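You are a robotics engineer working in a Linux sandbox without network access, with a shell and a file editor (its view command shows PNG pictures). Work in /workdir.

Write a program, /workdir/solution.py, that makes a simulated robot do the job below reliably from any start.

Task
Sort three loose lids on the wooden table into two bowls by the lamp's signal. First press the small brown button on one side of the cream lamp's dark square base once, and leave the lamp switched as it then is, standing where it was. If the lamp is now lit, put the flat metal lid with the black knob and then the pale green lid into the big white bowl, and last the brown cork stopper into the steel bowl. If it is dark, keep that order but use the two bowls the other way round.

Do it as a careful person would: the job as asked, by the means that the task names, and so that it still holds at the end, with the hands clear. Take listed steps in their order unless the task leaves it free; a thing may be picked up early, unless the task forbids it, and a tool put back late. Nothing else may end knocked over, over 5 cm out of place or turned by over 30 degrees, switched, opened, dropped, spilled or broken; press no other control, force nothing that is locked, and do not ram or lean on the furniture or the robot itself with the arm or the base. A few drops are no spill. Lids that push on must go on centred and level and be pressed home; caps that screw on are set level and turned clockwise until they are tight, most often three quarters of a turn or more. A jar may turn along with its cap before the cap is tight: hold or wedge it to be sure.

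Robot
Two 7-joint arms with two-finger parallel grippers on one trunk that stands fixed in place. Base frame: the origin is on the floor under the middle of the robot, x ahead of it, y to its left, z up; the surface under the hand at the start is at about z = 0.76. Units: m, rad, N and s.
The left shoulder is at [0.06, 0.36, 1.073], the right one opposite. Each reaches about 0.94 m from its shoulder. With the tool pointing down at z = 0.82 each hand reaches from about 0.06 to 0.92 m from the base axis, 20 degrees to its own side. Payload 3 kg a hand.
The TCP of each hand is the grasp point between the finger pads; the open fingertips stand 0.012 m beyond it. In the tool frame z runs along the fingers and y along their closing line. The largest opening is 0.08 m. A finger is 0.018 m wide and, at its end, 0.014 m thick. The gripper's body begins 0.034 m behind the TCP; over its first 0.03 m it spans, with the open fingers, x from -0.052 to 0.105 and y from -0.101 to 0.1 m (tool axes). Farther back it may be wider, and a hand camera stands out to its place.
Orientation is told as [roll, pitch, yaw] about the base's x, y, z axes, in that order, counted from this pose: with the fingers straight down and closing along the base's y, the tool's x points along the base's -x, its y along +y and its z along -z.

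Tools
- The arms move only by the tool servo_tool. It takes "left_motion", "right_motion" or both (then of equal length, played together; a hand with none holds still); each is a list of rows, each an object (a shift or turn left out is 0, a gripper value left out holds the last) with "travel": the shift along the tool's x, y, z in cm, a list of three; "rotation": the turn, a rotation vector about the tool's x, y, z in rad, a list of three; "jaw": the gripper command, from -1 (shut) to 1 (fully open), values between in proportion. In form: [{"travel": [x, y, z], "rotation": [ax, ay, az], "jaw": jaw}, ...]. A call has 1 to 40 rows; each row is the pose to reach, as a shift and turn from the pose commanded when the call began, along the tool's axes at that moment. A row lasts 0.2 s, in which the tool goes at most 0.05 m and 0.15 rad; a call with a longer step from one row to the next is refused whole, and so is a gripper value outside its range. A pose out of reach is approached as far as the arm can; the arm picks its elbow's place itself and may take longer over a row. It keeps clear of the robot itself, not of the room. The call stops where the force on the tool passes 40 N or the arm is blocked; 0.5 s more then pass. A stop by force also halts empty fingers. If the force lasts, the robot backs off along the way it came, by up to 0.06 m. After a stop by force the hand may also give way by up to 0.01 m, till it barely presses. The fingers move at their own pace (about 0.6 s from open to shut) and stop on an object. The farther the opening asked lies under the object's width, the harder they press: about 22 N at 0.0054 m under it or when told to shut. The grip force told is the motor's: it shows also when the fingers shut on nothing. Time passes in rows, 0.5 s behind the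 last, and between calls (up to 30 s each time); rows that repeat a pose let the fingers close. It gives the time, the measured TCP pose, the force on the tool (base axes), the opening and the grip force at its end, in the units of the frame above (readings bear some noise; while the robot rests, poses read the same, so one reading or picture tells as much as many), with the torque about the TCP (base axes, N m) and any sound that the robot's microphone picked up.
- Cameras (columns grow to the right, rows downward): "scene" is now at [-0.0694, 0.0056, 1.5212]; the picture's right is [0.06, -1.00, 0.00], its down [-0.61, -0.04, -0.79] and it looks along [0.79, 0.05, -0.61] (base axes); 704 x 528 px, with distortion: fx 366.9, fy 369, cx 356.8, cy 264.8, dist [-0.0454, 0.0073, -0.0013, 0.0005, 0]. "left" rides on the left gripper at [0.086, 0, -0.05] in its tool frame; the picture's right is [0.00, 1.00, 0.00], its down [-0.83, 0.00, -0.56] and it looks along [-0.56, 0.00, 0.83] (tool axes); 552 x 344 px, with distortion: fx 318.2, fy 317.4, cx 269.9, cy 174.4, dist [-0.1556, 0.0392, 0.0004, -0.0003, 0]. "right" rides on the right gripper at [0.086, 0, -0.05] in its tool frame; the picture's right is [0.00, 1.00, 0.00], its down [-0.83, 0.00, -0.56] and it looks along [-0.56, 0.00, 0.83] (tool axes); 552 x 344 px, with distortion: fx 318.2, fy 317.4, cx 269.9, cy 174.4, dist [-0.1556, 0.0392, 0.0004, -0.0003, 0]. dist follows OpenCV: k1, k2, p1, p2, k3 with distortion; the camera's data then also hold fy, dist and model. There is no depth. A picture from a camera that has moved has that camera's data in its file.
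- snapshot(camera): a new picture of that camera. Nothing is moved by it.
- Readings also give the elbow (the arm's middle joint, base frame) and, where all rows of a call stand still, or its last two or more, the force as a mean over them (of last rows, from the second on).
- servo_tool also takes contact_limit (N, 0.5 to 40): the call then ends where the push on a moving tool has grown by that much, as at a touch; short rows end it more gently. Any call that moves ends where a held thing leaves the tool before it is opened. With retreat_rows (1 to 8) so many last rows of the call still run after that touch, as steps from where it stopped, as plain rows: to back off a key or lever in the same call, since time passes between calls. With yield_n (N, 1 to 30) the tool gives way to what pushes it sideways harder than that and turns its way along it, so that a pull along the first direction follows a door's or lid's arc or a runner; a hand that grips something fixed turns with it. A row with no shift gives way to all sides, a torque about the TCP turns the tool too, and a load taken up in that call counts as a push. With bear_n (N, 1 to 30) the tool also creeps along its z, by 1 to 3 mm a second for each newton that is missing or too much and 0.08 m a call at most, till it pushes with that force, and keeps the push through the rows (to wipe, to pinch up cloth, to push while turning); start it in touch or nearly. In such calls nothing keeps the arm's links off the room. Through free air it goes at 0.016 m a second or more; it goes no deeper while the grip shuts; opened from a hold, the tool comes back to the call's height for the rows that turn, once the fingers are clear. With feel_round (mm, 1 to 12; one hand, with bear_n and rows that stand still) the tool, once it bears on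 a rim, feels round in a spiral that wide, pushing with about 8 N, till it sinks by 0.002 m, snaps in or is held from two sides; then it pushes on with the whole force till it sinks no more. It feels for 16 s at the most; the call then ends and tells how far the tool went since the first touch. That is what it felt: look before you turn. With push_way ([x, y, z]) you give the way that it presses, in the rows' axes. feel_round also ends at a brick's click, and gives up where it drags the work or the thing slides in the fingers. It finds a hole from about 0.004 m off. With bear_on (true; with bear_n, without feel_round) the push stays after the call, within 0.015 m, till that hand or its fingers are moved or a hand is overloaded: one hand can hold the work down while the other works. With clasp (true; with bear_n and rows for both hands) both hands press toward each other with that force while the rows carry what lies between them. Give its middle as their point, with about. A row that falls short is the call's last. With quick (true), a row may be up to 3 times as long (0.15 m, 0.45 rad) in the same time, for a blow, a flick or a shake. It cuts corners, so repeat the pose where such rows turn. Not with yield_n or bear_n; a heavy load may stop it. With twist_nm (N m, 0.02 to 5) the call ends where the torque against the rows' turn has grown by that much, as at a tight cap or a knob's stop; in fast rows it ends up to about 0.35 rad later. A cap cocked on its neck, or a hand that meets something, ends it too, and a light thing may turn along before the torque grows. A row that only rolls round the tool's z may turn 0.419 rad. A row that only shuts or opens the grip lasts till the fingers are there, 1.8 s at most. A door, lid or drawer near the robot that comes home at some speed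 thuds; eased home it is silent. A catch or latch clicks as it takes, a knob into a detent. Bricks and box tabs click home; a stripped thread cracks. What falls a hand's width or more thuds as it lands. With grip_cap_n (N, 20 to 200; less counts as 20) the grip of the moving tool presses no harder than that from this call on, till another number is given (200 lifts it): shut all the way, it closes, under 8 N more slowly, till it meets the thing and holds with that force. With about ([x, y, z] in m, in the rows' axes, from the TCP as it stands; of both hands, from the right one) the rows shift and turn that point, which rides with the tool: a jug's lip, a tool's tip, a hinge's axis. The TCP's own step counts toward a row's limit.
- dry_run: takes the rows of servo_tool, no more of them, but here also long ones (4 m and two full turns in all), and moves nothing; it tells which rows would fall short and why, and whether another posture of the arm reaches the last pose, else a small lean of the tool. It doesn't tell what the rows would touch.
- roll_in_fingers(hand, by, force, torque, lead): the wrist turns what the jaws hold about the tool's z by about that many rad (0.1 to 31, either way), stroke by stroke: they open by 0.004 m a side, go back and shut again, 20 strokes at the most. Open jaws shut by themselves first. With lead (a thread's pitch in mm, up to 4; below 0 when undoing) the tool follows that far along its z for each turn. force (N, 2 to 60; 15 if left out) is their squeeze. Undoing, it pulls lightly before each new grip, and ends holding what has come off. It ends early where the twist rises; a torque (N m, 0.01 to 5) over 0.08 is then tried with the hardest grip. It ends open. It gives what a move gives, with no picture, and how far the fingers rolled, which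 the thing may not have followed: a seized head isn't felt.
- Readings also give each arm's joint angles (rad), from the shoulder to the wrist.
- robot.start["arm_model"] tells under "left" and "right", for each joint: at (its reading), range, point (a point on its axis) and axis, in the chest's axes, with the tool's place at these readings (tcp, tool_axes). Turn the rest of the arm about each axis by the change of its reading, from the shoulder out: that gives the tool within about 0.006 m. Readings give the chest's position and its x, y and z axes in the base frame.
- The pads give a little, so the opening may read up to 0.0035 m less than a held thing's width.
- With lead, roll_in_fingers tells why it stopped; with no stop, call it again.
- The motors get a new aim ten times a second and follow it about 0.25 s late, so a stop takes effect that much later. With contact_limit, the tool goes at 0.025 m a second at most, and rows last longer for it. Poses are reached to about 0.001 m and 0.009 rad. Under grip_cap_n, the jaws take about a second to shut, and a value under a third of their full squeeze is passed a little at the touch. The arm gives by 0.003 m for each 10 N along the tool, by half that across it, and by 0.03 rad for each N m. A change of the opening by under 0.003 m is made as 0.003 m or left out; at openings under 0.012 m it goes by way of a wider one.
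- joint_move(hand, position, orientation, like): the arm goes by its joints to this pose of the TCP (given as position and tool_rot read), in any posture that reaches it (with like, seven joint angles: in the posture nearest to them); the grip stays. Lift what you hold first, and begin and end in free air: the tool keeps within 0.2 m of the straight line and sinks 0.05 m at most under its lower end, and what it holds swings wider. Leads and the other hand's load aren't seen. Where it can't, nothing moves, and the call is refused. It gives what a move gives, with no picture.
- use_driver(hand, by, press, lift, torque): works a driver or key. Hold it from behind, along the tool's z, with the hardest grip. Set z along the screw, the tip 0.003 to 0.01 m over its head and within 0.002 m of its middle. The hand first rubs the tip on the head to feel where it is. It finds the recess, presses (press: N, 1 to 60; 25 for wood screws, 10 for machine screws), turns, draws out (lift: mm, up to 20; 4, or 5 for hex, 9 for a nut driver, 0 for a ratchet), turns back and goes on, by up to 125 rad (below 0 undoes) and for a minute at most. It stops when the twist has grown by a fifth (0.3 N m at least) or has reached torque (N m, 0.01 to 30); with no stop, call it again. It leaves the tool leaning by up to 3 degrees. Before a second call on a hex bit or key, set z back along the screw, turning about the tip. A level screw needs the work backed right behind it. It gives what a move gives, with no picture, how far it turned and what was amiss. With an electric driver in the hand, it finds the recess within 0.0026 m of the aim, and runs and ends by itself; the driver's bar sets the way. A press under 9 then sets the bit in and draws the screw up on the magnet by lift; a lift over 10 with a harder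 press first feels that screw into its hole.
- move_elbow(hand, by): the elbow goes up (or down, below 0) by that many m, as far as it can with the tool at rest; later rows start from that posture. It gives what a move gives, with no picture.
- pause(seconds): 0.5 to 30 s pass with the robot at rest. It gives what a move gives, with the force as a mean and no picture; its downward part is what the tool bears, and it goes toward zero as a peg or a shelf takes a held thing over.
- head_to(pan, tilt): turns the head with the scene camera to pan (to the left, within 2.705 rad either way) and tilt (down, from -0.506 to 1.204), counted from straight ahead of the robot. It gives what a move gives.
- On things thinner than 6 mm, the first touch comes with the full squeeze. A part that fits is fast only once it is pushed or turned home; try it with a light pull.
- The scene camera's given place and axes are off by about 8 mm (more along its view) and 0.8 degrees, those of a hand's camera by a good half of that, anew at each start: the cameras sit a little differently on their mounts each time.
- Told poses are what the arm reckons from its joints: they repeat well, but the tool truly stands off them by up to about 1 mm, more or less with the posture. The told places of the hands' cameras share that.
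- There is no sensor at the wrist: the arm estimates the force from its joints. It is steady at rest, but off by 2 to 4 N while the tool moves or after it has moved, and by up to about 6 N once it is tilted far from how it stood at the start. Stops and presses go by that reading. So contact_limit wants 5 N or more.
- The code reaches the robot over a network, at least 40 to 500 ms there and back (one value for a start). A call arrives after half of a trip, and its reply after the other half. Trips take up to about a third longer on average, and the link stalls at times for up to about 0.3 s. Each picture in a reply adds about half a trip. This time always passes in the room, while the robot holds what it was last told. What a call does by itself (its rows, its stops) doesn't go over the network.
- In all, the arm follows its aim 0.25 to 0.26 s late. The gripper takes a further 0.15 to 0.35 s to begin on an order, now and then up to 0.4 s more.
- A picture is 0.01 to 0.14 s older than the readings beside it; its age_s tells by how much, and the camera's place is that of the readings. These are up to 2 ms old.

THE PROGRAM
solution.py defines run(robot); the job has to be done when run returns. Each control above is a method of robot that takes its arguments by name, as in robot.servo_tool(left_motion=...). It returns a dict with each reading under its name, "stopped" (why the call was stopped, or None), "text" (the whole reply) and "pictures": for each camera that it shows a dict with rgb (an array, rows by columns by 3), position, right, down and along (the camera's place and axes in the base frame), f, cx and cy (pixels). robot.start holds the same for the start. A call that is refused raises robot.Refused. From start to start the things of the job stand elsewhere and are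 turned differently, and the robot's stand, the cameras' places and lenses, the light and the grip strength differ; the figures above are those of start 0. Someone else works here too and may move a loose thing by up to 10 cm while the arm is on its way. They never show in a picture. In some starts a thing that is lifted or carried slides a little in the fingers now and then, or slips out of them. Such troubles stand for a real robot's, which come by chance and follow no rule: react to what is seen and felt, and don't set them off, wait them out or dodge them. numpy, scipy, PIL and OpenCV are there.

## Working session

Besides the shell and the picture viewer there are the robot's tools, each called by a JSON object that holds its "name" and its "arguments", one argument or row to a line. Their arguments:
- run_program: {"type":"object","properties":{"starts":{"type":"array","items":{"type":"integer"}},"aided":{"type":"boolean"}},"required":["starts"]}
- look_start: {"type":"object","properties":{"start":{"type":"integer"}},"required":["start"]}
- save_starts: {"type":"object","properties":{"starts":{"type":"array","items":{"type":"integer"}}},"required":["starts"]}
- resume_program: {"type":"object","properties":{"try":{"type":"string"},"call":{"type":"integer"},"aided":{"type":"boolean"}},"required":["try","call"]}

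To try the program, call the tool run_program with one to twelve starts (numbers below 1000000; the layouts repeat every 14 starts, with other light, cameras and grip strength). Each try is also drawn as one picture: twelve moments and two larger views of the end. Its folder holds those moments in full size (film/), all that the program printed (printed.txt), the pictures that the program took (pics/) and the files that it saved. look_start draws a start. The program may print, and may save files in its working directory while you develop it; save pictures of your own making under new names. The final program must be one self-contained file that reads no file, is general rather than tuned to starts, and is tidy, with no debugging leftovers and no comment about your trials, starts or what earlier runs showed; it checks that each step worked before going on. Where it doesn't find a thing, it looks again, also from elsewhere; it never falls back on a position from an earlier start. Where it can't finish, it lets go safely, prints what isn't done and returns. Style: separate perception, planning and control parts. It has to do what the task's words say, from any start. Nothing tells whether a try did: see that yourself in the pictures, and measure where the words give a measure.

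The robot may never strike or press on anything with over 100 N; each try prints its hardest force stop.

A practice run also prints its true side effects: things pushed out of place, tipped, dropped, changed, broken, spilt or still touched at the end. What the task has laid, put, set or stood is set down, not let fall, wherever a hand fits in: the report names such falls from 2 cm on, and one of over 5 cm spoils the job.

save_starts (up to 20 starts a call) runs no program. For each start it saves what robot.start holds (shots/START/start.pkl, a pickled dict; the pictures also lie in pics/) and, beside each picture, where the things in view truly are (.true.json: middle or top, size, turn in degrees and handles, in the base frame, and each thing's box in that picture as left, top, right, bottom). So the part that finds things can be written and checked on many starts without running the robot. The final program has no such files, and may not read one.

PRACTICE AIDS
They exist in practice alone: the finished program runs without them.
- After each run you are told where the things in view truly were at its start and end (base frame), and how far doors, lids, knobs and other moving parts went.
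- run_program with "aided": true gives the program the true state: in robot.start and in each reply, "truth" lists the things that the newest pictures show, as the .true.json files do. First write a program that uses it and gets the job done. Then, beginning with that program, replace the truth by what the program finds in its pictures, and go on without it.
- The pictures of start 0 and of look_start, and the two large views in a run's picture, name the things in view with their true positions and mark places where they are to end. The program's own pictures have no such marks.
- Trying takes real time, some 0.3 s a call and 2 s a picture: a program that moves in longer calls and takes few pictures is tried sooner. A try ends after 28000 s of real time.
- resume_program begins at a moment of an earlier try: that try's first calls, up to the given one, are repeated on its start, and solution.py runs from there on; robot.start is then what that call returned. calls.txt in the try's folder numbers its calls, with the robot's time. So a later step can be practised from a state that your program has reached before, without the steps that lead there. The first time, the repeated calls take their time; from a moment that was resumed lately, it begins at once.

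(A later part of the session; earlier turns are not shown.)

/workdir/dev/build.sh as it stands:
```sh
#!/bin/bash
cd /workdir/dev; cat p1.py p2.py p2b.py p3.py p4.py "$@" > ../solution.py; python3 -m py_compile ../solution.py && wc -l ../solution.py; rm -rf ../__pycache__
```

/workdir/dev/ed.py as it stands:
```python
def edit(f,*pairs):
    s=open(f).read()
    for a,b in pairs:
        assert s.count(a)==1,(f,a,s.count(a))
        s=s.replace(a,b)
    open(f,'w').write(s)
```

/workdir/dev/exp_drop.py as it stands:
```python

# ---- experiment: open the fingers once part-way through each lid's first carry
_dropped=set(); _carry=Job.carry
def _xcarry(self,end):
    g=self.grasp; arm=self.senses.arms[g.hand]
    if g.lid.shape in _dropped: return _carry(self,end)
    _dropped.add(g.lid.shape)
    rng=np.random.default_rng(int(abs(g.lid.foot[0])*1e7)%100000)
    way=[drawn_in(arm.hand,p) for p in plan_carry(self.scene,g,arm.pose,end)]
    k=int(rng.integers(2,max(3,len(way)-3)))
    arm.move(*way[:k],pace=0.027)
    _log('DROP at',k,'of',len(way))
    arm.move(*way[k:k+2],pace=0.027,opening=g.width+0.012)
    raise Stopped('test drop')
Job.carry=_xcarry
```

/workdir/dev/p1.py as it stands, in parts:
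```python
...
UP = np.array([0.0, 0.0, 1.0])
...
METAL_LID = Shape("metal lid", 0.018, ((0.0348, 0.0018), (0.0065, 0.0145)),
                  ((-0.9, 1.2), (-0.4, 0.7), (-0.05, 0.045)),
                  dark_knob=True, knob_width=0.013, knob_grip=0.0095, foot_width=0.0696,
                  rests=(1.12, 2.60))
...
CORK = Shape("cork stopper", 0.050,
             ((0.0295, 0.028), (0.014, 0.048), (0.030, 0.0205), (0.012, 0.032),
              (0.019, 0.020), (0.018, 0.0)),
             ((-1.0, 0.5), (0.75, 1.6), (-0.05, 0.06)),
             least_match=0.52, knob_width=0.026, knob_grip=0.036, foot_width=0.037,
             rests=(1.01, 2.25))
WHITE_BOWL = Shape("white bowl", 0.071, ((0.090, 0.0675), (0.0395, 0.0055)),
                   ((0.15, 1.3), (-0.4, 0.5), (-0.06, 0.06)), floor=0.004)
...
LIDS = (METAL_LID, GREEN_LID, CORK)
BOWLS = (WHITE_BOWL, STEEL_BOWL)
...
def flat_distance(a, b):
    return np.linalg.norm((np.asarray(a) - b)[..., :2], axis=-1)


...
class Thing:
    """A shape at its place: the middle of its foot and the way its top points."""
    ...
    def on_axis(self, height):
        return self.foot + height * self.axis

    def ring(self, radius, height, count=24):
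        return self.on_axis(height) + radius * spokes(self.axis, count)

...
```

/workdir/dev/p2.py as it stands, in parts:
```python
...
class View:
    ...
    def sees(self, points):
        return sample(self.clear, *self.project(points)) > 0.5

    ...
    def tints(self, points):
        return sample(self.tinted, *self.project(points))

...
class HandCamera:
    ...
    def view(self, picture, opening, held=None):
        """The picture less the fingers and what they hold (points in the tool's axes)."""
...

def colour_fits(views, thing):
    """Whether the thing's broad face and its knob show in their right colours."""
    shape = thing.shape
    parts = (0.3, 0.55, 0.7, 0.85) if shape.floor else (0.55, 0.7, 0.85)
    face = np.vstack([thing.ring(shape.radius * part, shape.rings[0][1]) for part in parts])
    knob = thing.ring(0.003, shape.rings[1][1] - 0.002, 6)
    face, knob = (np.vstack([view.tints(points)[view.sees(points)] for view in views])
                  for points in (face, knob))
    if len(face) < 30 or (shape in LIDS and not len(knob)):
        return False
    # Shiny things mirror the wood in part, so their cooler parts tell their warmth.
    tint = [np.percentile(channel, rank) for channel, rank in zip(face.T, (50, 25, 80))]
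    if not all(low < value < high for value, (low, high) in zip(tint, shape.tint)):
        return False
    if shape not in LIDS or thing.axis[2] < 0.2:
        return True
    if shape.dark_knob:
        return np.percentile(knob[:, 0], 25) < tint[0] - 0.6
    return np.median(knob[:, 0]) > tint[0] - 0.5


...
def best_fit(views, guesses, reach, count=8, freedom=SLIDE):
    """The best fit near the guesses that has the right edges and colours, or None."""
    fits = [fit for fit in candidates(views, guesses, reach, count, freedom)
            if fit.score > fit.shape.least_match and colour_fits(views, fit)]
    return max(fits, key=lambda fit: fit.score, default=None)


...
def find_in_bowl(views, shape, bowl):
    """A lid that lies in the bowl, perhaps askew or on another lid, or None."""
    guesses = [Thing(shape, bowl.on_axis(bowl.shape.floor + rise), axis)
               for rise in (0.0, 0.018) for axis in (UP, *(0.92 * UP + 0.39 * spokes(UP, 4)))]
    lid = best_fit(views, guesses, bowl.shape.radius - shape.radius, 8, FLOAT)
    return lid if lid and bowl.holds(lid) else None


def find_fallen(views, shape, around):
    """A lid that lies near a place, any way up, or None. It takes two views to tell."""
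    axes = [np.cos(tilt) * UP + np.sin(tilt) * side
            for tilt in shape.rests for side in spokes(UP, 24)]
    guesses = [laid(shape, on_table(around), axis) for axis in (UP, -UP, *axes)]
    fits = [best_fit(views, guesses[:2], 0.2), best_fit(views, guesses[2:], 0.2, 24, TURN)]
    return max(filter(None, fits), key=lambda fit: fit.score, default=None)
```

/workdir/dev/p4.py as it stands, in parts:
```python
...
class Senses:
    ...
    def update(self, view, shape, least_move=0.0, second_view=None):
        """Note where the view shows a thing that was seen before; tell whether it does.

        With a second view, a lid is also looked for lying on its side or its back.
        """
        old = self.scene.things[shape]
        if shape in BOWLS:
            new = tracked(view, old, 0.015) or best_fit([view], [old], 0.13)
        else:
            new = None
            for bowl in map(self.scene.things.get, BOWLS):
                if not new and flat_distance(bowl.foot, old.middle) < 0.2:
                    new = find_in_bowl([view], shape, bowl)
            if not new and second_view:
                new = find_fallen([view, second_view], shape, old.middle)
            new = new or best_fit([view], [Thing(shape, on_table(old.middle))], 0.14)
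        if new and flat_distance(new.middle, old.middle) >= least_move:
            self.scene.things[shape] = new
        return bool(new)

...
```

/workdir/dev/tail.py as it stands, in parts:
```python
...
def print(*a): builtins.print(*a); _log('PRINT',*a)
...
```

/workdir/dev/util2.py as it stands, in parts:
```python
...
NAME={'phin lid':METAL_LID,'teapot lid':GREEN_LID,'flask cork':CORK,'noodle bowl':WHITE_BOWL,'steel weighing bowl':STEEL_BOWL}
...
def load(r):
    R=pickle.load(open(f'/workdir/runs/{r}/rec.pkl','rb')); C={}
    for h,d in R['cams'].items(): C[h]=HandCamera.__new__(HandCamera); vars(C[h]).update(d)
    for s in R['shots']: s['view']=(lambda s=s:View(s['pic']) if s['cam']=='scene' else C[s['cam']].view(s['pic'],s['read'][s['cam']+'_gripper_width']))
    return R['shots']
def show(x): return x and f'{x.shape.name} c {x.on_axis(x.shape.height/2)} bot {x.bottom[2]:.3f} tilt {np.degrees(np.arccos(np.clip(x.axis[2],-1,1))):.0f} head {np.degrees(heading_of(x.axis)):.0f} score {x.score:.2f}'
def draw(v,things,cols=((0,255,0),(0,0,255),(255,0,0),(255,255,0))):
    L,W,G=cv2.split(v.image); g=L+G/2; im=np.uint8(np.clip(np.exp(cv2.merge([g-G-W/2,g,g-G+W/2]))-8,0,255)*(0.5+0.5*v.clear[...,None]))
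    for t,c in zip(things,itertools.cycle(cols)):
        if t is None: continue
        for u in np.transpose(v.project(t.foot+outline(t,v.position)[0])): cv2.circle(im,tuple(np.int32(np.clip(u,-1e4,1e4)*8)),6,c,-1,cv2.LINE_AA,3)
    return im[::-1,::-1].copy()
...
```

{"name": "run_program", "arguments": {
  "starts": [1,3,11,13,5,7],
  "aided": true
}}

```text
start 1: the program ran to its end; ended at 360 s after 133 calls; force stops 0; side effects: teapot lid was dropped, not set down; teapot lid was let fall 12 cm into its place; picture: runs/020_start1/film.png
truly, at the start (base frame, m): night lamp button middle [0.692, 0.39, 0.782], slid to -0.0 (shut 0.0, open 0.002); phin lid middle [0.617, -0.014, 0.769], turned 64.0 degrees; noodle bowl middle [0.77, 0.22, 0.796], turned 0.0 degrees; teapot lid middle [0.735, -0.051, 0.777], turned 62.0 degrees; flask cork middle [0.667, -0.382, 0.785], turned 111.0 degrees; steel weighing bowl middle [0.92, -0.15, 0.786], turned 3.0 degrees; rechargeable night lamp middle [0.77, 0.43, 0.887], turned -90.0 degrees
truly, at the end (base frame, m): phin lid middle [0.772, 0.217, 0.773], turned -150.0 degrees; noodle bowl middle [0.77, 0.221, 0.796], turned 0.0 degrees; teapot lid middle [0.78, 0.225, 0.786], turned -70.0 degrees; flask cork middle [0.923, -0.148, 0.789], turned -168.0 degrees; steel weighing bowl middle [0.92, -0.15, 0.786], turned 3.0 degrees
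truly, parts that move: night lamp button slides from 0 (shut) to 2 (open) mm: -0 at the start, -0 to -0 on the way, -0 at the end; citrus press lever turns from 0 (shut) to 80 (open) degrees: 0 at the start, 0 to 0 on the way, 0 at the end; sealer arm turns from 0 (shut) to 20 (open) degrees: -0 at the start, -0 to -0 on the way, -0 at the end; calculator clear key slides from 0 (shut) to 2 (open) mm: -0 at the start, -0 to -0 on the way, -0 at the end; calculator one key slides from 0 (shut) to 2 (open) mm: -0 at the start, -0 to -0 on the way, -0 at the end; calculator zero key slides from 0 (shut) to 2 (open) mm: -0 at the start, -0 to -0 on the way, -0 at the end; calculator four key slides from 0 (shut) to 2 (open) mm: -0 at the start, -0 to -0 on the way, -0 at the end; ice shaver crank turns from 0 (shut) to 360 (open) degrees: -0 at the start, -0 to -0 on the way, -0 at the end
The lamp is now lit.
Moving the metal lid: test drop.
The metal lid is in the white bowl.
Moving the green lid: test drop.
The green lid is in the white bowl.
Moving the cork stopper: test drop.
The cork stopper is in the steel bowl.
The job is done.

start 3: the program ran to its end; ended at 376 s after 151 calls; force stops 0; side effects: none; picture: runs/020_start3/film.png
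truly, at the start (base frame, m): night lamp button middle [0.642, 0.24, 0.782], slid to -0.0 (shut 0.0, open 0.002); phin lid middle [0.613, -0.098, 0.769], turned 37.0 degrees; noodle bowl middle [0.697, 0.065, 0.796], turned 85.0 degrees; teapot lid middle [0.72, -0.18, 0.777], turned 0.0 degrees; flask cork middle [0.717, -0.513, 0.785], turned -57.0 degrees; steel weighing bowl middle [0.87, -0.3, 0.786], turned 3.0 degrees; rechargeable night lamp middle [0.72, 0.28, 0.887], turned -90.0 degrees; stone pestle middle [0.89, 0.142, 0.778], turned 4.0 degrees; juice glass middle [0.86, -0.02, 0.81], turned 11.0 degrees; stone mortar middle [0.9, 0.25, 0.8], turned 0.0 degrees; lime half middle [0.857, -0.127, 0.774], turned -9.0 degrees
truly, at the end (base frame, m): phin lid middle [0.698, 0.065, 0.773], turned 88.0 degrees; noodle bowl middle [0.697, 0.065, 0.796], turned 85.0 degrees; teapot lid middle [0.697, 0.065, 0.799], turned 97.0 degrees; flask cork middle [0.871, -0.3, 0.789], turned -55.0 degrees; steel weighing bowl middle [0.87, -0.3, 0.786], turned 3.0 degrees
truly, parts that move: night lamp button slides from 0 (shut) to 2 (open) mm: -0 at the start, -0 to -0 on the way, -0 at the end; citrus press lever turns from 0 (shut) to 80 (open) degrees: 0 at the start, 0 to 0 on the way, 0 at the end; sealer arm turns from 0 (shut) to 20 (open) degrees: -0 at the start, -0 to -0 on the way, -0 at the end; packing scale tare button slides from 0 (shut) to 2 (open) mm: -0 at the start, -0 to -0 on the way, -0 at the end; calculator clear key slides from 0 (shut) to 2 (open) mm: -0 at the start, -0 to -0 on the way, -0 at the end; calculator one key slides from 0 (shut) to 2 (open) mm: -0 at the start, -0 to -0 on the way, -0 at the end; calculator four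 key slides from 0 (shut) to 2 (open) mm: -0 at the start, -0 to -0 on the way, -0 at the end; ice shaver crank turns from 0 (shut) to 360 (open) degrees: -0 at the start, -0 to -0 on the way, -0 at the end
The lamp is now lit.
Moving the metal lid: test drop.
The metal lid is in the white bowl.
Moving the green lid: test drop.
The green lid is in the white bowl.
Moving the cork stopper: test drop.
The cork stopper is in the steel bowl.
The job is done.

start 11: the program ran to its end; ended at 378 s after 153 calls; force stops 0; side effects: none; picture: runs/020_start11/film.png
truly, at the start (base frame, m): night lamp button middle [0.642, 0.24, 0.782], slid to -0.0 (shut 0.0, open 0.002); phin lid middle [0.591, -0.146, 0.769], turned 148.0 degrees; noodle bowl middle [0.627, 0.033, 0.796], turned 87.0 degrees; teapot lid middle [0.702, -0.197, 0.777], turned -110.0 degrees; flask cork middle [0.75, -0.502, 0.785], turned -58.0 degrees; steel weighing bowl middle [0.87, -0.3, 0.786], turned 3.0 degrees; rechargeable night lamp middle [0.72, 0.28, 0.887], turned -90.0 degrees
truly, at the end (base frame, m): phin lid middle [0.628, 0.032, 0.773], turned 159.0 degrees; noodle bowl middle [0.627, 0.033, 0.796], turned 87.0 degrees; teapot lid middle [0.627, 0.034, 0.799], turned 174.0 degrees; flask cork middle [0.872, -0.301, 0.789], turned -59.0 degrees; steel weighing bowl middle [0.87, -0.3, 0.786], turned 3.0 degrees
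truly, parts that move: night lamp button slides from 0 (shut) to 2 (open) mm: -0 at the start, -0 to -0 on the way, -0 at the end; citrus press lever turns from 0 (shut) to 80 (open) degrees: 0 at the start, 0 to 0 on the way, 0 at the end; sealer arm turns from 0 (shut) to 20 (open) degrees: -0 at the start, -0 to -0 on the way, -0 at the end; packing scale tare button slides from 0 (shut) to 2 (open) mm: -0 at the start, -0 to -0 on the way, -0 at the end; calculator clear key slides from 0 (shut) to 2 (open) mm: -0 at the start, -0 to -0 on the way, -0 at the end; calculator one key slides from 0 (shut) to 2 (open) mm: -0 at the start, -0 to -0 on the way, -0 at the end; ice shaver crank turns from 0 (shut) to 360 (open) degrees: -0 at the start, -0 to -0 on the way, -0 at the end
The lamp is now lit.
Moving the metal lid: test drop.
The metal lid is in the white bowl.
Moving the green lid: test drop.
The green lid is in the white bowl.
Moving the cork stopper: test drop.
The cork stopper is in the steel bowl.
The job is done.

start 13: the program ran to its end; ended at 420 s after 164 calls; force stops 0; side effects: teapot lid was dropped, not set down; teapot lid was let fall 9 cm into its place; picture: runs/020_start13/film.png
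truly, at the start (base frame, m): night lamp button middle [0.692, 0.24, 0.782], slid to -0.0 (shut 0.0, open 0.002); phin lid middle [0.611, -0.13, 0.769], turned -13.0 degrees; noodle bowl middle [0.77, 0.07, 0.796], turned 0.0 degrees; teapot lid middle [0.688, -0.234, 0.777], turned -84.0 degrees; flask cork middle [0.886, -0.452, 0.785], turned -106.0 degrees; steel weighing bowl middle [0.92, -0.3, 0.786], turned 3.0 degrees; rechargeable night lamp middle [0.77, 0.28, 0.887], turned -90.0 degrees
truly, at the end (base frame, m): night lamp button middle [0.694, 0.24, 0.782], slid to -0.0 (shut 0.0, open 0.002); phin lid middle [0.794, 0.094, 0.774], turned 103.0 degrees; noodle bowl middle [0.77, 0.07, 0.796], turned 0.0 degrees; teapot lid middle [0.778, 0.053, 0.781], turned 27.0 degrees; flask cork middle [0.93, -0.299, 0.791], turned 1.0 degrees; steel weighing bowl middle [0.92, -0.3, 0.786], turned 3.0 degrees
truly, parts that move: night lamp button slides from 0 (shut) to 2 (open) mm: -0 at the start, -0 to -0 on the way, -0 at the end; citrus press lever turns from 0 (shut) to 80 (open) degrees: 0 at the start, 0 to 0 on the way, 0 at the end; sealer arm turns from 0 (shut) to 20 (open) degrees: -0 at the start, -0 to -0 on the way, -0 at the end; packing scale tare button slides from 0 (shut) to 2 (open) mm: -0 at the start, -0 to -0 on the way, -0 at the end; ice shaver crank turns from 0 (shut) to 360 (open) degrees: -0 at the start, -0 to -0 on the way, -0 at the end; sealer time dial turns from 0 (shut) to 180 (open) degrees: 0 at the start, 0 to 0 on the way, 0 at the end
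The lamp is now lit.
Moving the metal lid: test drop.
The metal lid is in the white bowl.
Moving the green lid: test drop.
The green lid is in the white bowl.
Moving the cork stopper: test drop.
The cork stopper was set into the steel bowl, but no picture shows it.
The job is done.

start 5: the program ran to its end; ended at 407 s after 159 calls; force stops 0; side effects: none; picture: runs/020_start5/film.png
truly, at the start (base frame, m): night lamp button middle [0.642, 0.19, 0.782], slid to -0.0 (shut 0.0, open 0.002); phin lid middle [0.568, -0.096, 0.769], turned -81.0 degrees; noodle bowl middle [0.72, 0.02, 0.796], turned 0.0 degrees; teapot lid middle [0.699, -0.234, 0.777], turned -82.0 degrees; flask cork middle [0.815, -0.471, 0.785], turned -105.0 degrees; steel weighing bowl middle [0.87, -0.35, 0.786], turned 3.0 degrees; rechargeable night lamp middle [0.72, 0.23, 0.887], turned -90.0 degrees
truly, at the end (base frame, m): phin lid middle [0.721, 0.022, 0.773], turned 24.0 degrees; noodle bowl middle [0.72, 0.02, 0.796], turned 0.0 degrees; teapot lid middle [0.721, 0.022, 0.799], turned -35.0 degrees; flask cork middle [0.87, -0.349, 0.789], turned -116.0 degrees; steel weighing bowl middle [0.87, -0.35, 0.786], turned 3.0 degrees
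truly, parts that move: night lamp button slides from 0 (shut) to 2 (open) mm: -0 at the start, -0 to -0 on the way, -0 at the end; citrus press lever turns from 0 (shut) to 80 (open) degrees: 0 at the start, 0 to 0 on the way, 0 at the end; sealer arm turns from 0 (shut) to 20 (open) degrees: -0 at the start, -0 to -0 on the way, -0 at the end; packing scale tare button slides from 0 (shut) to 2 (open) mm: -0 at the start, -0 to -0 on the way, -0 at the end; sealer time dial turns from 0 (shut) to 180 (open) degrees: 0 at the start, 0 to 0 on the way, 0 at the end; ice shaver crank turns from 0 (shut) to 360 (open) degrees: -0 at the start, -0 to -0 on the way, -0 at the end; calculator clear key slides from 0 (shut) to 2 (open) mm: -0 at the start, -0 to -0 on the way, -0 at the end; calculator one key slides from 0 (shut) to 2 (open) mm: -0 at the start, -0 to -0 on the way, -0 at the end
The lamp is now lit.
Moving the metal lid: test drop.
The metal lid is in the white bowl.
Moving the green lid: it is no longer where it was.
Moving the green lid: test drop.
The green lid is in the white bowl.
Moving the cork stopper: test drop.
The cork stopper is in the steel bowl.
The job is done.

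start 7: the program ran to its end; ended at 297 s after 131 calls; force stops 0; side effects: phin lid was let fall 3 cm into its place; picture: runs/020_start7/film.png
truly, at the start (base frame, m): night lamp button middle [0.642, 0.24, 0.782], slid to -0.0 (shut 0.0, open 0.002); phin lid middle [0.65, -0.078, 0.769], turned -113.0 degrees; noodle bowl middle [0.72, 0.07, 0.796], turned 0.0 degrees; teapot lid middle [0.708, -0.196, 0.777], turned -113.0 degrees; flask cork middle [0.743, -0.33, 0.785], turned -5.0 degrees; steel weighing bowl middle [0.87, -0.3, 0.786], turned 3.0 degrees; rechargeable night lamp middle [0.72, 0.28, 0.887], turned -90.0 degrees
truly, at the end (base frame, m): phin lid middle [0.688, -0.001, 0.84], turned -120.0 degrees; noodle bowl middle [0.72, 0.07, 0.796], turned 0.0 degrees; teapot lid middle [0.72, 0.07, 0.781], turned -76.0 degrees; flask cork middle [0.889, -0.303, 0.789], turned -43.0 degrees; steel weighing bowl middle [0.874, -0.298, 0.786], turned 2.0 degrees
truly, parts that move: night lamp button slides from 0 (shut) to 2 (open) mm: -0 at the start, -0 to -0 on the way, -0 at the end; citrus press lever turns from 0 (shut) to 80 (open) degrees: 0 at the start, 0 to 0 on the way, 0 at the end; sealer arm turns from 0 (shut) to 20 (open) degrees: -0 at the start, -0 to -0 on the way, -0 at the end; sealer time dial turns from 0 (shut) to 180 (open) degrees: 0 at the start, 0 to 0 on the way, 0 at the end; ice shaver crank turns from 0 (shut) to 360 (open) degrees: -0 at the start, -0 to -0 on the way, -0 at the end
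The lamp is now lit.
Moving the metal lid: test drop.
The metal lid is in the white bowl.
Moving the green lid: test drop.
The green lid is in the white bowl.
Moving the cork stopper: test drop.
The cork stopper is in the steel bowl.
The job is done.
```

```bash
cd /workdir && grep -n -A28 "DROP" runs/020_start7/log.txt | head -40 | cut -c1-200; echo; tail -45 runs/020_start13/log.txt | cut -c1-180; cat dev/util2.py
```

```text
79:DROP at 4 of 8
80-   TRUE moved phin lid [0.681, -0.016, 0.874] -> [0.688, -0.001, 0.84] tilt 0
81-l t 96.3 set_in/_xcarry [0.7015, 0.0265, 0.8869] [0.0, 1.4, -0.7] 0.0247 0.1 q [0.5, 0.7, 0.0, 1.4, -0.0, 1.0, 1.4] 
82-PRINT Moving the metal lid: test drop.
83-l t 97.9 free_hand/let_go/set_opening [0.7013, 0.0262, 0.8868] [-0.1, 1.4, -0.9] 0.0276 0.0 q [0.5, 0.7, 0.0, 1.4, -0.0, 1.0, 1.4] 
84-l t 99.5 free_hand/let_go [0.7012, 0.0264, 0.9167] [-0.7, 1.3, -2.8] 0.0276 0.1 q [0.5, 0.7, 0.0, 1.4, -0.0, 1.0, 1.4] 
85-l t 101.1 locate/looks_at/look_from/travel/rise [0.7008, 0.0258, 0.9997] [-2.0, 1.3, 0.0] 0.0276 0.2 q [0.5, 0.6, 0.0, 1.4, -0.0, 1.2, 1.4] 
86-l t 105.1 locate/looks_at/look_from/travel [0.6662, 0.045, 1.0906] [0.1, 0.3, -0.4] 0.0801 0.1 q [0.3, 0.4, 0.2, 1.4, -0.1, 1.3, 0.1] 
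87-SNAP 15 left locate/looks_at/look_from
88-   tracked update white bowl [0.7217, 0.0676, 0.76] tilt 0 score 1.12 cpu 0.1
89-   best_fit find_in_bowl None cpu 0.6
90-   best_fit update green lid [0.7094, -0.2, 0.76] tilt 0 score 1.05 cpu 0.1
91-   best_fit find_in_bowl None cpu 0.9
92-   best_fit update cork stopper [0.744, -0.3358, 0.76] tilt 0 score 0.78 cpu 0.1
93-l t 110.1 locate/looks_at/look_from/travel [0.6864, 0.1048, 1.09] [-0.4, 0.9, -1.6] 0.0801 0.0 q [0.1, 0.4, 0.3, 1.5, -0.1, 1.3, -0.9] 
94-SNAP 16 left locate/looks_at/look_from
95-   tracked update white bowl [0.7199, 0.0671, 0.76] tilt 0 score 1.08 cpu 0.1
96-   tracked update steel bowl [0.8718, -0.3058, 0.76] tilt 0 score 1.00 cpu 0.1
97-   best_fit find_in_bowl None cpu 0.5
98-   best_fit update green lid [0.7073, -0.2009, 0.76] tilt 0 score 1.05 cpu 0.1
99-   best_fit find_in_bowl None cpu 1.0
100-   best_fit update cork stopper [0.742, -0.3368, 0.76] tilt 0 score 0.73 cpu 0.2
101-   best_fit find_in_bowl None cpu 0.4
102-   best_fit find_fallen metal lid [0.7141, 0.0705, 0.778] tilt 180 score 0.72 cpu 0.3
103-   best_fit find_fallen None cpu 4.6
104-   find_fallen update metal lid [0.7141, 0.0705, 0.778] tilt 180 score 0.72 cpu 4.9
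105-PRINT The metal lid is in the white bowl.
106-l t 122.2 locate/looks_at/look_from/arm_alone/rest/rest [0.2981, 0.6194, 1.0985] [0.6, 1.4, -2.1] 0.0801 0.1 q [-0.6, -0.7, -0.2, 2.6, -0.1, 1.2, -0.7] 
107-r t 126.4 locate/looks_at/look_from/travel [0.6691, -0.2079, 1.09] [-1.3, 1.8, 1.4] 0.0801 0.1 q [0.3, 0.2, -0.1, 1.7, 0.0, 1.2, -0.0] 
--
132:DROP at 2 of 12
133-   TRUE moved teapot lid [0.709, -0.172, 0.842] -> [0.695, -0.148, 0.777] tilt 0
134-r t 146.3 set_in/_xcarry [0.7118, -0.1233, 0.8578] [-2.1, -0.9, -0.1] 0.0286 0.1 q [0.4, 0.7, -0.1, 1.7, 0.0, 0.6, 0.3] 
135-PRINT Moving the green lid: test drop.
136-r t 147.3 free_hand/let_go/set_opening [0.7119, -0.1235, 0.8579] [-2.1, -1.1, -0.3] 0.0317 0.0 q [0.4, 0.7, -0.1, 1.7, 0.0, 0.6, 0.3] 
137-r t 149.0 free_hand/let_go [0.712, -0.1238, 0.8872] [-1.7, -0.9, -0.2] 0.0317 0.2 q [0.4, 0.6, -0.1, 1.7, 0.0, 0.7, 0.3] 
138-r t 150.8 locate/looks_at/look_from/travel/rise [0.7118, -0.1241, 1.0004] [-0.5, 2.1, -1.0] 0.0317 0.0 q [0.4, 0.4, -0.1, 1.7, -0.0, 0.9, 0.3] 
139-r t 153.0 locate/looks_at/look_from/travel [0.6745, -0.1374, 1.0901] [0.5, 1.5, -0.9] 0.0801 0.1 q [0.4, 0.3, -0.0, 1.6, 0.0, 1.2, -0.0] 
140-SNAP 20 right locate/looks_at/look_from
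141-   tracked update white bowl [0.7204, 0.0681, 0.76] tilt 0 score 1.03 cpu 0.1

   find_fallen update None cpu 12.1
   best_fit update None cpu 0.1
r t 336.3 locate/looks_at/look_from/travel [0.8033, -0.2511, 1.0901] [1.0, 1.2, 1.1] 0.0796 0.0 q [0.5, 0.8, -0.6, 0.9, 0.4, 1.5, 0.8] 
SNAP 39 right locate/looks_at/look_from
   tracked update steel bowl [0.9193, -0.3026, 0.76] tilt 0 score 1.00 cpu 0.1
   best_fit find_in_bowl None cpu 1.1
   best_fit find_fallen None cpu 0.7
   best_fit find_fallen None cpu 11.4
   find_fallen update None cpu 12.1
   best_fit update None cpu 0.1
   best_fit find_in_bowl None cpu 1.3
   best_fit update None cpu 0.1
r t 354.6 locate/survey/look_from/travel [0.6204, -0.5208, 1.0899] [0.0, 1.3, 1.4] 0.0796 0.0 q [0.4, 0.1, -0.8, 1.9, 0.1, 1.2, -0.4] 
SNAP 40 right locate/survey/look_from
r t 358.1 locate/survey/look_from/travel [0.6202, -0.2796, 1.0899] [0.2, 0.2, 0.7] 0.0796 0.1 q [0.7, 0.0, -0.5, 2.0, 0.0, 1.1, 0.1] 
SNAP 41 right locate/survey/look_from
r t 361.0 locate/survey/look_from/travel [0.6211, -0.04, 1.0896] [-0.1, -0.4, -0.5] 0.0796 0.2 q [0.9, 0.3, -0.4, 1.6, 0.1, 1.2, 0.4] 
SNAP 42 right locate/survey/look_from
r t 366.2 locate/survey/look_from/arm_alone/rest/rest [0.2988, -0.6196, 1.1008] [-0.2, 0.8, 1.1] 0.0796 0.0 q [0.2, -1.0, -0.8, 2.5, -0.7, 1.5, -0.2] 
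l t 370.6 locate/survey/look_from/travel [0.6215, 0.1811, 1.09] [-1.5, 1.3, 0.1] 0.08 0.0 q [0.2, 0.1, 0.1, 1.9, -0.0, 1.2, 0.3] 
SNAP 43 left locate/survey/look_from
   best_fit find_standing None cpu 2.6
l t 376.7 locate/survey/look_from/travel [0.7406, 0.4009, 1.0898] [0.7, 1.2, 0.0] 0.08 0.1 q [-0.0, 0.4, -0.0, 1.5, 0.0, 1.3, -0.1] 
SNAP 44 left locate/survey/look_from
l t 380.1 locate/survey/look_from/travel [0.7388, 0.0994, 1.0911] [0.3, 2.4, -0.3] 0.08 0.1 q [0.3, 0.6, 0.1, 1.2, -0.1, 1.4, 0.4] 
SNAP 45 left locate/survey/look_from
l t 385.3 locate/survey/look_from/arm_alone/rest/rest [0.2998, 0.6198, 1.1025] [1.4, 1.2, -0.2] 0.08 0.0 q [-0.3, -0.7, -0.5, 2.6, -0.3, 1.2, -0.5] 
r t 390.3 locate/survey/look_from/travel [0.74, -0.2002, 1.0897] [-0.3, 1.5, 0.3] 0.0796 0.1 q [0.8, 0.6, -0.7, 1.3, 0.4, 1.4, 0.0] 
SNAP 46 right locate/survey/look_from
r t 393.7 locate/survey/look_from/travel [0.7409, -0.5509, 1.0891] [-0.6, 0.7, 1.8] 0.0796 0.0 q [0.3, 0.6, -0.8, 1.3, 0.4, 1.4, -0.5] 
SNAP 47 right locate/survey/look_from
   best_fit find_standing None cpu 2.2
r t 399.4 locate/survey/look_from/travel [0.4795, -0.6492, 1.0893] [-0.4, 1.4, 0.4] 0.0796 0.2 q [0.5, -0.2, -1.0, 2.2, -0.2, 1.1, -0.4] 
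SNAP 48 right locate/survey/look_from
r t 402.9 locate/survey/look_from/travel [0.4806, -0.35, 1.0906] [-0.1, 0.0, 1.2] 0.0796 0.1 q [0.6, -0.5, -0.5, 2.4, -0.2, 1.1, 0.2] 
SNAP 49 right locate/survey/look_from
r t 406.4 locate/survey/look_from/arm_alone/rest/rest [0.2993, -0.6194, 1.1005] [0.1, -0.1, 0.4] 0.0796 0.0 q [0.1, -0.9, -0.8, 2.6, -0.6, 1.4, -0.3] 
l t 410.8 locate/survey/look_from/travel [0.4796, 0.0495, 1.0894] [0.4, 2.4, 0.1] 0.08 0.1 q [0.2, -0.1, 0.4, 2.1, 0.0, 1.1, 0.6] 
SNAP 50 left locate/survey/look_from
l t 414.2 locate/survey/look_from/travel [0.4807, 0.3506, 1.0887] [-1.2, 0.6, -0.5] 0.08 0.0 q [-0.0, -0.4, 0.0, 2.4, 0.0, 1.1, 0.0] 
SNAP 51 left locate/survey/look_from
   best_fit find_standing None cpu 2.6
PRINT The cork stopper was set into the steel bowl, but no picture shows it.
l t 420.4 withdraw/rest/rest [0.2998, 0.6197, 1.1003] [0.7, 1.2, -1.9] 0.08 0.1 q [-0.3, -0.7, -0.4, 2.6, -0.3, 1.2, -0.6] 
PRINT The job is done.
import pickle,sys,time,glob
exec(''.join(open('/workdir/dev/'+f).read() for f in ('p1.py','p2.py','p2b.py','p3.py')))
NAME={'phin lid':METAL_LID,'teapot lid':GREEN_LID,'flask cork':CORK,'noodle bowl':WHITE_BOWL,'steel weighing bowl':STEEL_BOWL}
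np.set_printoptions(precision=4,suppress=True,linewidth=200)
def load(r):
    R=pickle.load(open(f'/workdir/runs/{r}/rec.pkl','rb')); C={}
    for h,d in R['cams'].items(): C[h]=HandCamera.__new__(HandCamera); vars(C[h]).update(d)
    for s in R['shots']: s['view']=(lambda s=s:View(s['pic']) if s['cam']=='scene' else C[s['cam']].view(s['pic'],s['read'][s['cam']+'_gripper_width']))
    return R['shots']
def show(x): return x and f'{x.shape.name} c {x.on_axis(x.shape.height/2)} bot {x.bottom[2]:.3f} tilt {np.degrees(np.arccos(np.clip(x.axis[2],-1,1))):.0f} head {np.degrees(heading_of(x.axis)):.0f} score {x.score:.2f}'
def draw(v,things,cols=((0,255,0),(0,0,255),(255,0,0),(255,255,0))):
    L,W,G=cv2.split(v.image); g=L+G/2; im=np.uint8(np.clip(np.exp(cv2.merge([g-G-W/2,g,g-G+W/2]))-8,0,255)*(0.5+0.5*v.clear[...,None]))
    for t,c in zip(things,itertools.cycle(cols)):
        if t is None: continue
        for u in np.transpose(v.project(t.foot+outline(t,v.position)[0])): cv2.circle(im,tuple(np.int32(np.clip(u,-1e4,1e4)*8)),6,c,-1,cv2.LINE_AA,3)
    return im[::-1,::-1].copy()
import json
def truth(r):
    T={}
    for f in glob.glob(f"/workdir/shots/{int(r.split('start')[1])%14}/**/*.true.json",recursive=True):
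        d=json.load(open(f))
        for o in d if isinstance(d,list) else d['things']: T[o['name']]=np.array(o['centre'])
    return T
def runs(*p): return sorted(x.split('/')[-2] for q in p for x in glob.glob(f'/workdir/runs/{q}_*/rec.pkl'))
```

View /workdir/runs/020_start7/film.png

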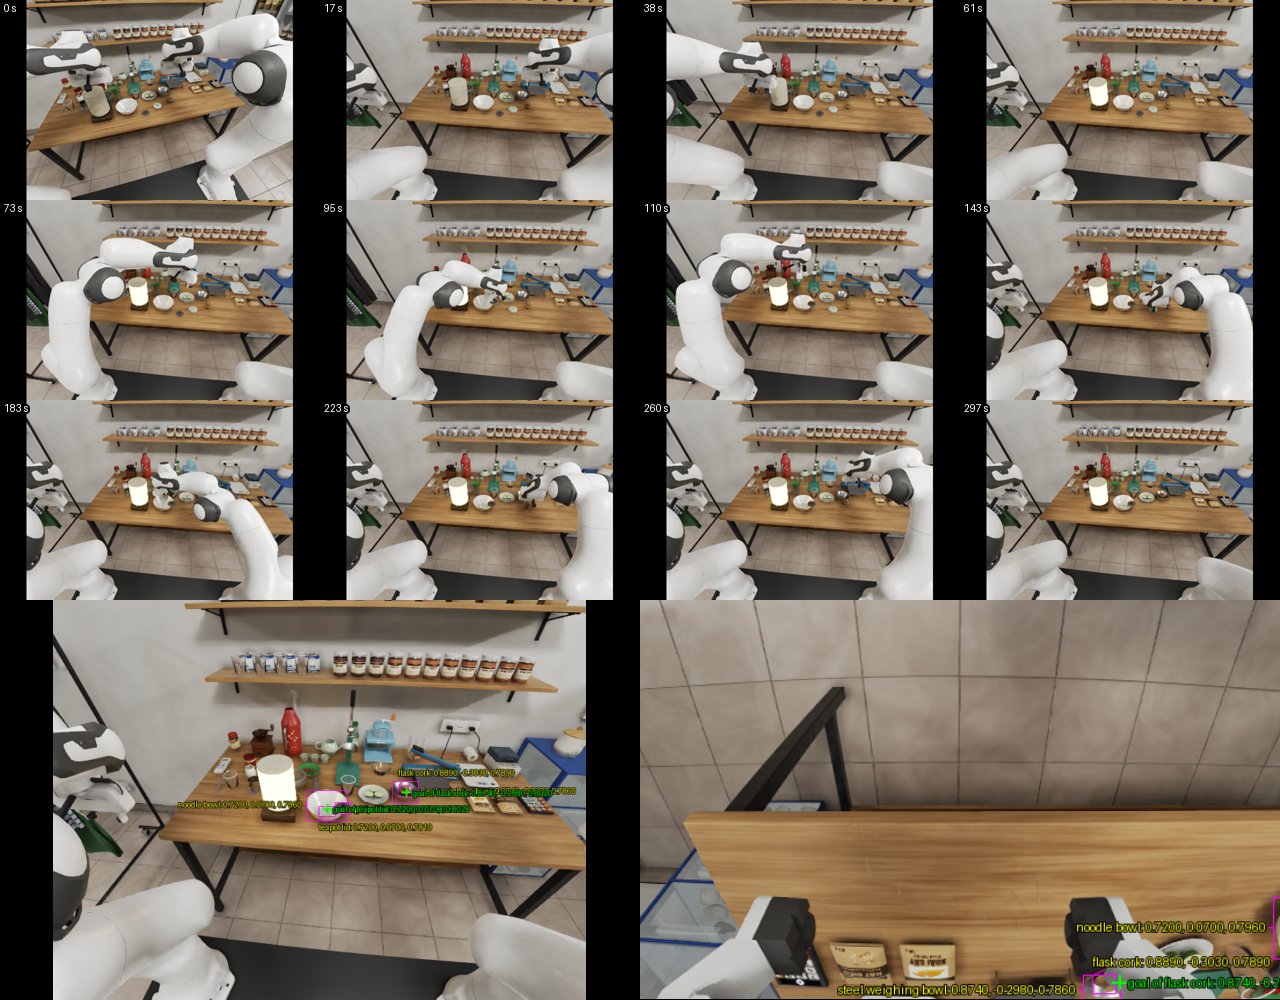

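```bash
cd /workdir/dev && cat > t13.py <<'E'
from util2 import *
S=load('020_start7'); V=[S[15]['view'](),S[16]['view']()]
bowl=Thing(WHITE_BOWL,np.array([0.72,0.07,0.76]))
false=Thing(METAL_LID,np.array([0.7141,0.0705,0.778]),-UP)
t=time.time(); rim=best_fit(V,[Thing(METAL_LID,bowl.on_axis(bowl.shape.height))],bowl.shape.radius); print(show(rim),time.time()-t)
def contrast(views,th):
    r,h=th.shape.rings[0]
    a,b=th.ring(0.8*r,h),th.ring(1.2*r,h)
    return np.median(np.concatenate([np.linalg.norm(v.tints(a)-v.tints(b),axis=1)[v.sees(a)&v.sees(b)] for v in views]))
print(contrast(V,false), rim and contrast(V,rim))
cv2.imwrite('/tmp/a.png',np.vstack([draw(v,[false,rim]) for v in V]))
E
python3 t13.py; cat t9.py
```

```text
metal lid c [ 0.6884 -0.0041  0.84  ] bot 0.831 tilt 0 head 0 score 1.08 0.23080086708068848
0.1360735 0.6557586
from util2 import *
import util2, multiprocessing as mp
cv2.setNumThreads(1)
oc=util2.candidates; C=[]
def c2(views,*a,**k):
    r=oc(views,*a,**k); C.append(r); return r
util2.candidates=c2
def cases(rs):
    for r in rs:
        S=load(r); seen=set(); log=open(f'/workdir/runs/{r}/log.txt').read().split('\n'); cur=None
        for i,l in enumerate(log):
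            if l.startswith('PRINT Moving') and 'test drop' in l:
                n=[k for k,v in NAME.items() if v.name in l][0]
                sn=[x.split() for x in log[i:] if x.startswith('SNAP')][:2]
                if all('looks_at' in x[3] for x in sn) and len(sn)==2 and flat_distance(S[int(sn[0][1])]['pic']['position'],S[int(sn[1][1])]['pic']['position'])<0.17: yield r,n,[int(x[1]) for x in sn]
def one(a):
    r,n,ks=a; S=load(r); L=[S[k] for k in ks]; o=L[-1]['all'][n]; V=[x['view']() for x in L]; C.clear()
    rd=L[0]['read']; h=L[0]['cam']; p=np.array(rd[h+'_position']); p=p+0.04*level(bearing(h,p)); t=time.time()
    bowls=[Thing(NAME[b],np.r_[L[-1]['all'][b]['centre'][:2],TABLE]) for b in list(NAME)[3:]]
    f=find_fallen(V,NAME[n],p); t=time.time()-t
    ok=f and np.linalg.norm(f.on_axis(f.shape.height/2)-o['centre'])<0.007 and abs(np.degrees(np.arccos(min(1,f.axis[2])))-o.get('tilt',0))<12
    s=f"{'ok ' if ok else 'BAD'} {r} {ks} {o['centre']} {o.get('tilt')} => {show(f)} {t:.0f}s"
    if not ok:
        last=None
        for f in sorted(C[0],key=lambda f:-f.score)[:12]:
            if last is None or abs(last-f.score)>0.012: s+=f'\n        {show(f)} {colour_fits(V,f)}'; last=f.score
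    return '\n'.join(s.split('\n')[:4])
for s in mp.Pool(2).map(one,list(cases(runs(*sys.argv[1:])))): print(s)
```

View /tmp/a.png

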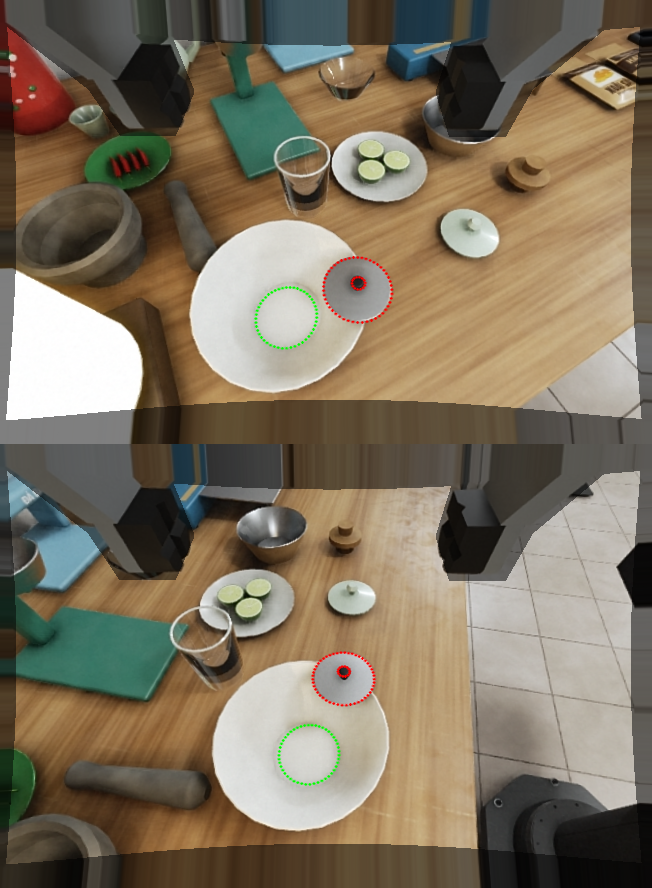

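```bash
cd /workdir/dev && python3 - <<'E'
from ed import edit
edit('p2.py',
('''def colour_fits(views, thing):
''','''def stands_out(views, thing):
    """Whether the colours differ between the inside and the outside of a thing's widest edge."""
    radius, height = thing.shape.rings[0]
    inner, outer = (thing.ring(part * radius, height) for part in (0.8, 1.2))
    steps = [(view.tints(inner) - view.tints(outer))[view.sees(inner)] for view in views]
    return np.median(np.linalg.norm(np.vstack(steps), axis=1)) > 0.2


def colour_fits(views, thing):
'''),
('''    if shape not in LIDS or thing.axis[2] < 0.2:
        return True
''','''    if shape not in LIDS:
        return True
    if thing.axis[2] < 0.2:
        return shape is CORK or stands_out(views, thing)
'''),
('''def find_fallen(views, shape, around):
    """A lid that lies near a place, any way up, or None. It takes two views to tell."""
''','''def find_fallen(views, shape, around, bowls):
    """A lid near a place, any way up or on a bowl's rim, or None. It takes two views to tell."""
'''),
('''    return max(filter(None, fits), key=lambda fit: fit.score, default=None)
''','''    fits += [best_fit(views, [Thing(shape, bowl.on_axis(bowl.shape.height))], bowl.shape.radius)
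             for bowl in bowls]
    return max(filter(None, fits), key=lambda fit: fit.score, default=None)
'''))
edit('p4.py',
('''            new = None
            for bowl in map(self.scene.things.get, BOWLS):
                if not new and flat_distance(bowl.foot, old.middle) < 0.2:
                    new = find_in_bowl([view], shape, bowl)
            if not new and second_view:
                new = find_fallen([view, second_view], shape, old.middle)
''','''            bowls = [bowl for bowl in map(self.scene.things.get, BOWLS)
                     if flat_distance(bowl.foot, old.middle) < 0.2]
            new = next(filter(None, (find_in_bowl([view], shape, bowl) for bowl in bowls)), None)
            if not new and second_view:
                new = find_fallen([view, second_view], shape, old.middle, bowls)
'''))
edit('t9.py',('f=find_fallen(V,NAME[n],p)','f=find_fallen(V,NAME[n],p,[b for b in bowls if flat_distance(b.foot,p)<0.2])'))
E
timeout 570 python3 t9.py 017 018 020 2>&1 | grep -v "^   " | cut -c1-200
```

```text
BAD 017_start0 [15, 16] [0.711, 0.027, 0.795] 64 => None 5s
ok  017_start1 [15, 16] [0.683, 0.072, 0.769] 180 => metal lid c [0.6827 0.0718 0.769 ] bot 0.760 tilt 180 head 0 score 1.25 5s
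BAD 017_start1 [28, 29] [0.77, 0.194, 0.789] 19 => None 4s
BAD 017_start11 [15, 16] [0.548, -0.218, 0.769] 0 => None 5s
ok  017_start11 [40, 41] [0.65, -0.099, 0.777] 0 => green lid c [ 0.6502 -0.0986  0.7775] bot 0.760 tilt 0 head 0 score 1.15 4s
ok  017_start2 [15, 16] [0.643, -0.003, 0.769] 0 => metal lid c [ 0.6453 -0.0041  0.769 ] bot 0.760 tilt 0 head 0 score 1.10 6s
ok  017_start3 [15, 16] [0.63, -0.065, 0.769] 0 => metal lid c [ 0.6314 -0.0663  0.769 ] bot 0.760 tilt 0 head 0 score 1.19 6s
ok  017_start8 [15, 16] [0.604, -0.075, 0.769] 0 => metal lid c [ 0.6034 -0.0758  0.769 ] bot 0.760 tilt 0 head 0 score 1.22 5s
ok  018_start1 [15, 16] [0.703, 0.116, 0.769] 0 => metal lid c [0.7021 0.1148 0.769 ] bot 0.760 tilt 0 head 0 score 1.04 5s
ok  018_start1 [23, 24] [0.74, 0.048, 0.777] 0 => green lid c [0.7392 0.0462 0.7775] bot 0.760 tilt 0 head 0 score 0.99 4s
ok  018_start11 [18, 19] [0.607, -0.09, 0.769] 0 => metal lid c [ 0.6067 -0.0899  0.769 ] bot 0.760 tilt 0 head 0 score 1.25 6s
ok  018_start11 [26, 27] [0.677, -0.12, 0.777] 0 => green lid c [ 0.6773 -0.1197  0.7775] bot 0.760 tilt 0 head 0 score 1.13 4s
ok  018_start11 [37, 38] [0.763, -0.472, 0.785] 0 => cork stopper c [ 0.7639 -0.472   0.785 ] bot 0.760 tilt 0 head 0 score 0.89 12s
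ok  018_start13 [15, 16] [0.774, 0.074, 0.773] 0 => metal lid c [0.7727 0.0729 0.769 ] bot 0.760 tilt 0 head 0 score 0.97 5s
BAD 018_start13 [20, 21] [0.757, 0.076, 0.785] 140 => green lid c [0.7611 0.0763 0.7788] bot 0.760 tilt 140 head 69 score 1.03 4s
BAD 018_start13 [26, 27] [0.842, -0.379, 0.787] 129 => cork stopper c [ 0.8416 -0.383   0.789 ] bot 0.760 tilt 58 head 63 score 0.55 13s
ok  018_start2 [15, 16] [0.623, -0.053, 0.769] 0 => metal lid c [ 0.6258 -0.0532  0.769 ] bot 0.760 tilt 0 head 0 score 1.13 5s
ok  018_start2 [28, 29] [0.73, -0.017, 0.777] 0 => green lid c [ 0.7326 -0.0177  0.7775] bot 0.760 tilt 0 head 0 score 1.03 4s
ok  018_start2 [39, 40] [0.688, -0.369, 0.785] 0 => cork stopper c [ 0.6902 -0.3719  0.785 ] bot 0.760 tilt 0 head 0 score 0.78 12s
ok  018_start3 [15, 16] [0.628, -0.065, 0.769] 0 => metal lid c [ 0.6297 -0.0669  0.769 ] bot 0.760 tilt 0 head 0 score 1.20 5s
ok  018_start3 [29, 30] [0.708, -0.063, 0.777] 0 => green lid c [ 0.71   -0.065   0.7775] bot 0.760 tilt 0 head 0 score 1.12 4s
ok  018_start3 [40, 41] [0.88, -0.29, 0.789] 180 => cork stopper c [ 0.8822 -0.2924  0.785 ] bot 0.760 tilt 180 head 0 score 0.90 12s
ok  018_start8 [18, 19] [0.665, -0.044, 0.769] 0 => metal lid c [ 0.6646 -0.045   0.769 ] bot 0.760 tilt 0 head 0 score 1.01 5s
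ok  018_start8 [26, 27] [0.719, -0.077, 0.777] 0 => green lid c [ 0.7166 -0.0788  0.7775] bot 0.760 tilt 0 head 0 score 1.07 4s
ok  018_start8 [37, 38] [0.767, -0.452, 0.785] 0 => cork stopper c [ 0.7651 -0.4523  0.785 ] bot 0.760 tilt 0 head 0 score 0.84 13s
ok  020_start1 [15, 16] [0.661, 0.053, 0.769] 0 => metal lid c [0.6604 0.0519 0.769 ] bot 0.760 tilt 0 head 0 score 1.22 5s
BAD 020_start1 [25, 26] [0.78, 0.225, 0.786] 144 => green lid c [0.7792 0.2268 0.7788] bot 0.760 tilt 140 head 128 score 0.89 4s
ok  020_start1 [31, 32] [0.736, -0.287, 0.785] 0 => cork stopper c [ 0.7368 -0.2887  0.785 ] bot 0.760 tilt 0 head 0 score 0.90 11s
ok  020_start11 [15, 16] [0.6, -0.102, 0.769] 0 => metal lid c [ 0.6003 -0.1024  0.769 ] bot 0.760 tilt 0 head 0 score 1.24 5s
ok  020_start11 [24, 25] [0.679, -0.124, 0.777] 0 => green lid c [ 0.6791 -0.1239  0.7775] bot 0.760 tilt 0 head 0 score 1.18 4s
ok  020_start11 [35, 36] [0.78, -0.423, 0.785] 0 => cork stopper c [ 0.781  -0.4231  0.785 ] bot 0.760 tilt 0 head 0 score 0.90 12s
ok  020_start13 [15, 16] [0.653, -0.082, 0.77] 154 => metal lid c [ 0.6496 -0.0809  0.7718] bot 0.760 tilt 149 head -132 score 1.04 5s
ok  020_start13 [28, 29] [0.778, 0.053, 0.781] 141 => green lid c [0.7754 0.056  0.7789] bot 0.760 tilt 140 head 91 score 0.77 4s
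ok  020_start13 [34, 35] [0.855, -0.398, 0.787] 129 => cork stopper c [ 0.8562 -0.3992  0.7858] bot 0.760 tilt 129 head -118 score 0.54 11s
ok  020_start3 [15, 16] [0.626, -0.068, 0.769] 0 => metal lid c [ 0.6278 -0.0696  0.769 ] bot 0.760 tilt 0 head 0 score 1.19 5s
ok  020_start3 [25, 26] [0.716, -0.142, 0.777] 0 => green lid c [ 0.7176 -0.1439  0.7775] bot 0.760 tilt 0 head 0 score 1.15 4s
ok  020_start3 [36, 37] [0.783, -0.429, 0.785] 0 => cork stopper c [ 0.7838 -0.4309  0.785 ] bot 0.760 tilt 0 head 0 score 0.80 11s
ok  020_start5 [15, 16] [0.566, -0.102, 0.769] 180 => metal lid c [ 0.5652 -0.1025  0.769 ] bot 0.760 tilt 180 head 0 score 1.26 5s
ok  020_start5 [28, 29] [0.675, -0.204, 0.777] 0 => green lid c [ 0.6726 -0.2051  0.7775] bot 0.760 tilt 0 head 0 score 1.19 4s
ok  020_start5 [39, 40] [0.768, -0.547, 0.785] 0 => cork stopper c [ 0.7666 -0.5461  0.785 ] bot 0.760 tilt 0 head 0 score 0.77 12s
ok  020_start7 [15, 16] [0.688, -0.001, 0.84] 0 => metal lid c [ 0.6884 -0.0041  0.84  ] bot 0.831 tilt 0 head 0 score 1.08 5s
ok  020_start7 [20, 21] [0.695, -0.148, 0.777] 0 => green lid c [ 0.6947 -0.1488  0.7775] bot 0.760 tilt 0 head 0 score 1.12 4s
BAD 020_start7 [31, 32] [0.789, -0.32, 0.789] 20 => cork stopper c [ 0.7892 -0.3205  0.785 ] bot 0.760 tilt 180 head 0 score 0.78 11s
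```

```bash
cd /workdir/dev && sed 's/    arm.move(\*way\[:k\],pace=0.027)/    k=4 if g.lid.shape is METAL_LID else k; arm.move(*way[:k],pace=0.027)/' exp_drop.py > exp_drop2.py && ./build.sh tail.py exp_drop2.py
```

```text
1585 ../solution.py
```

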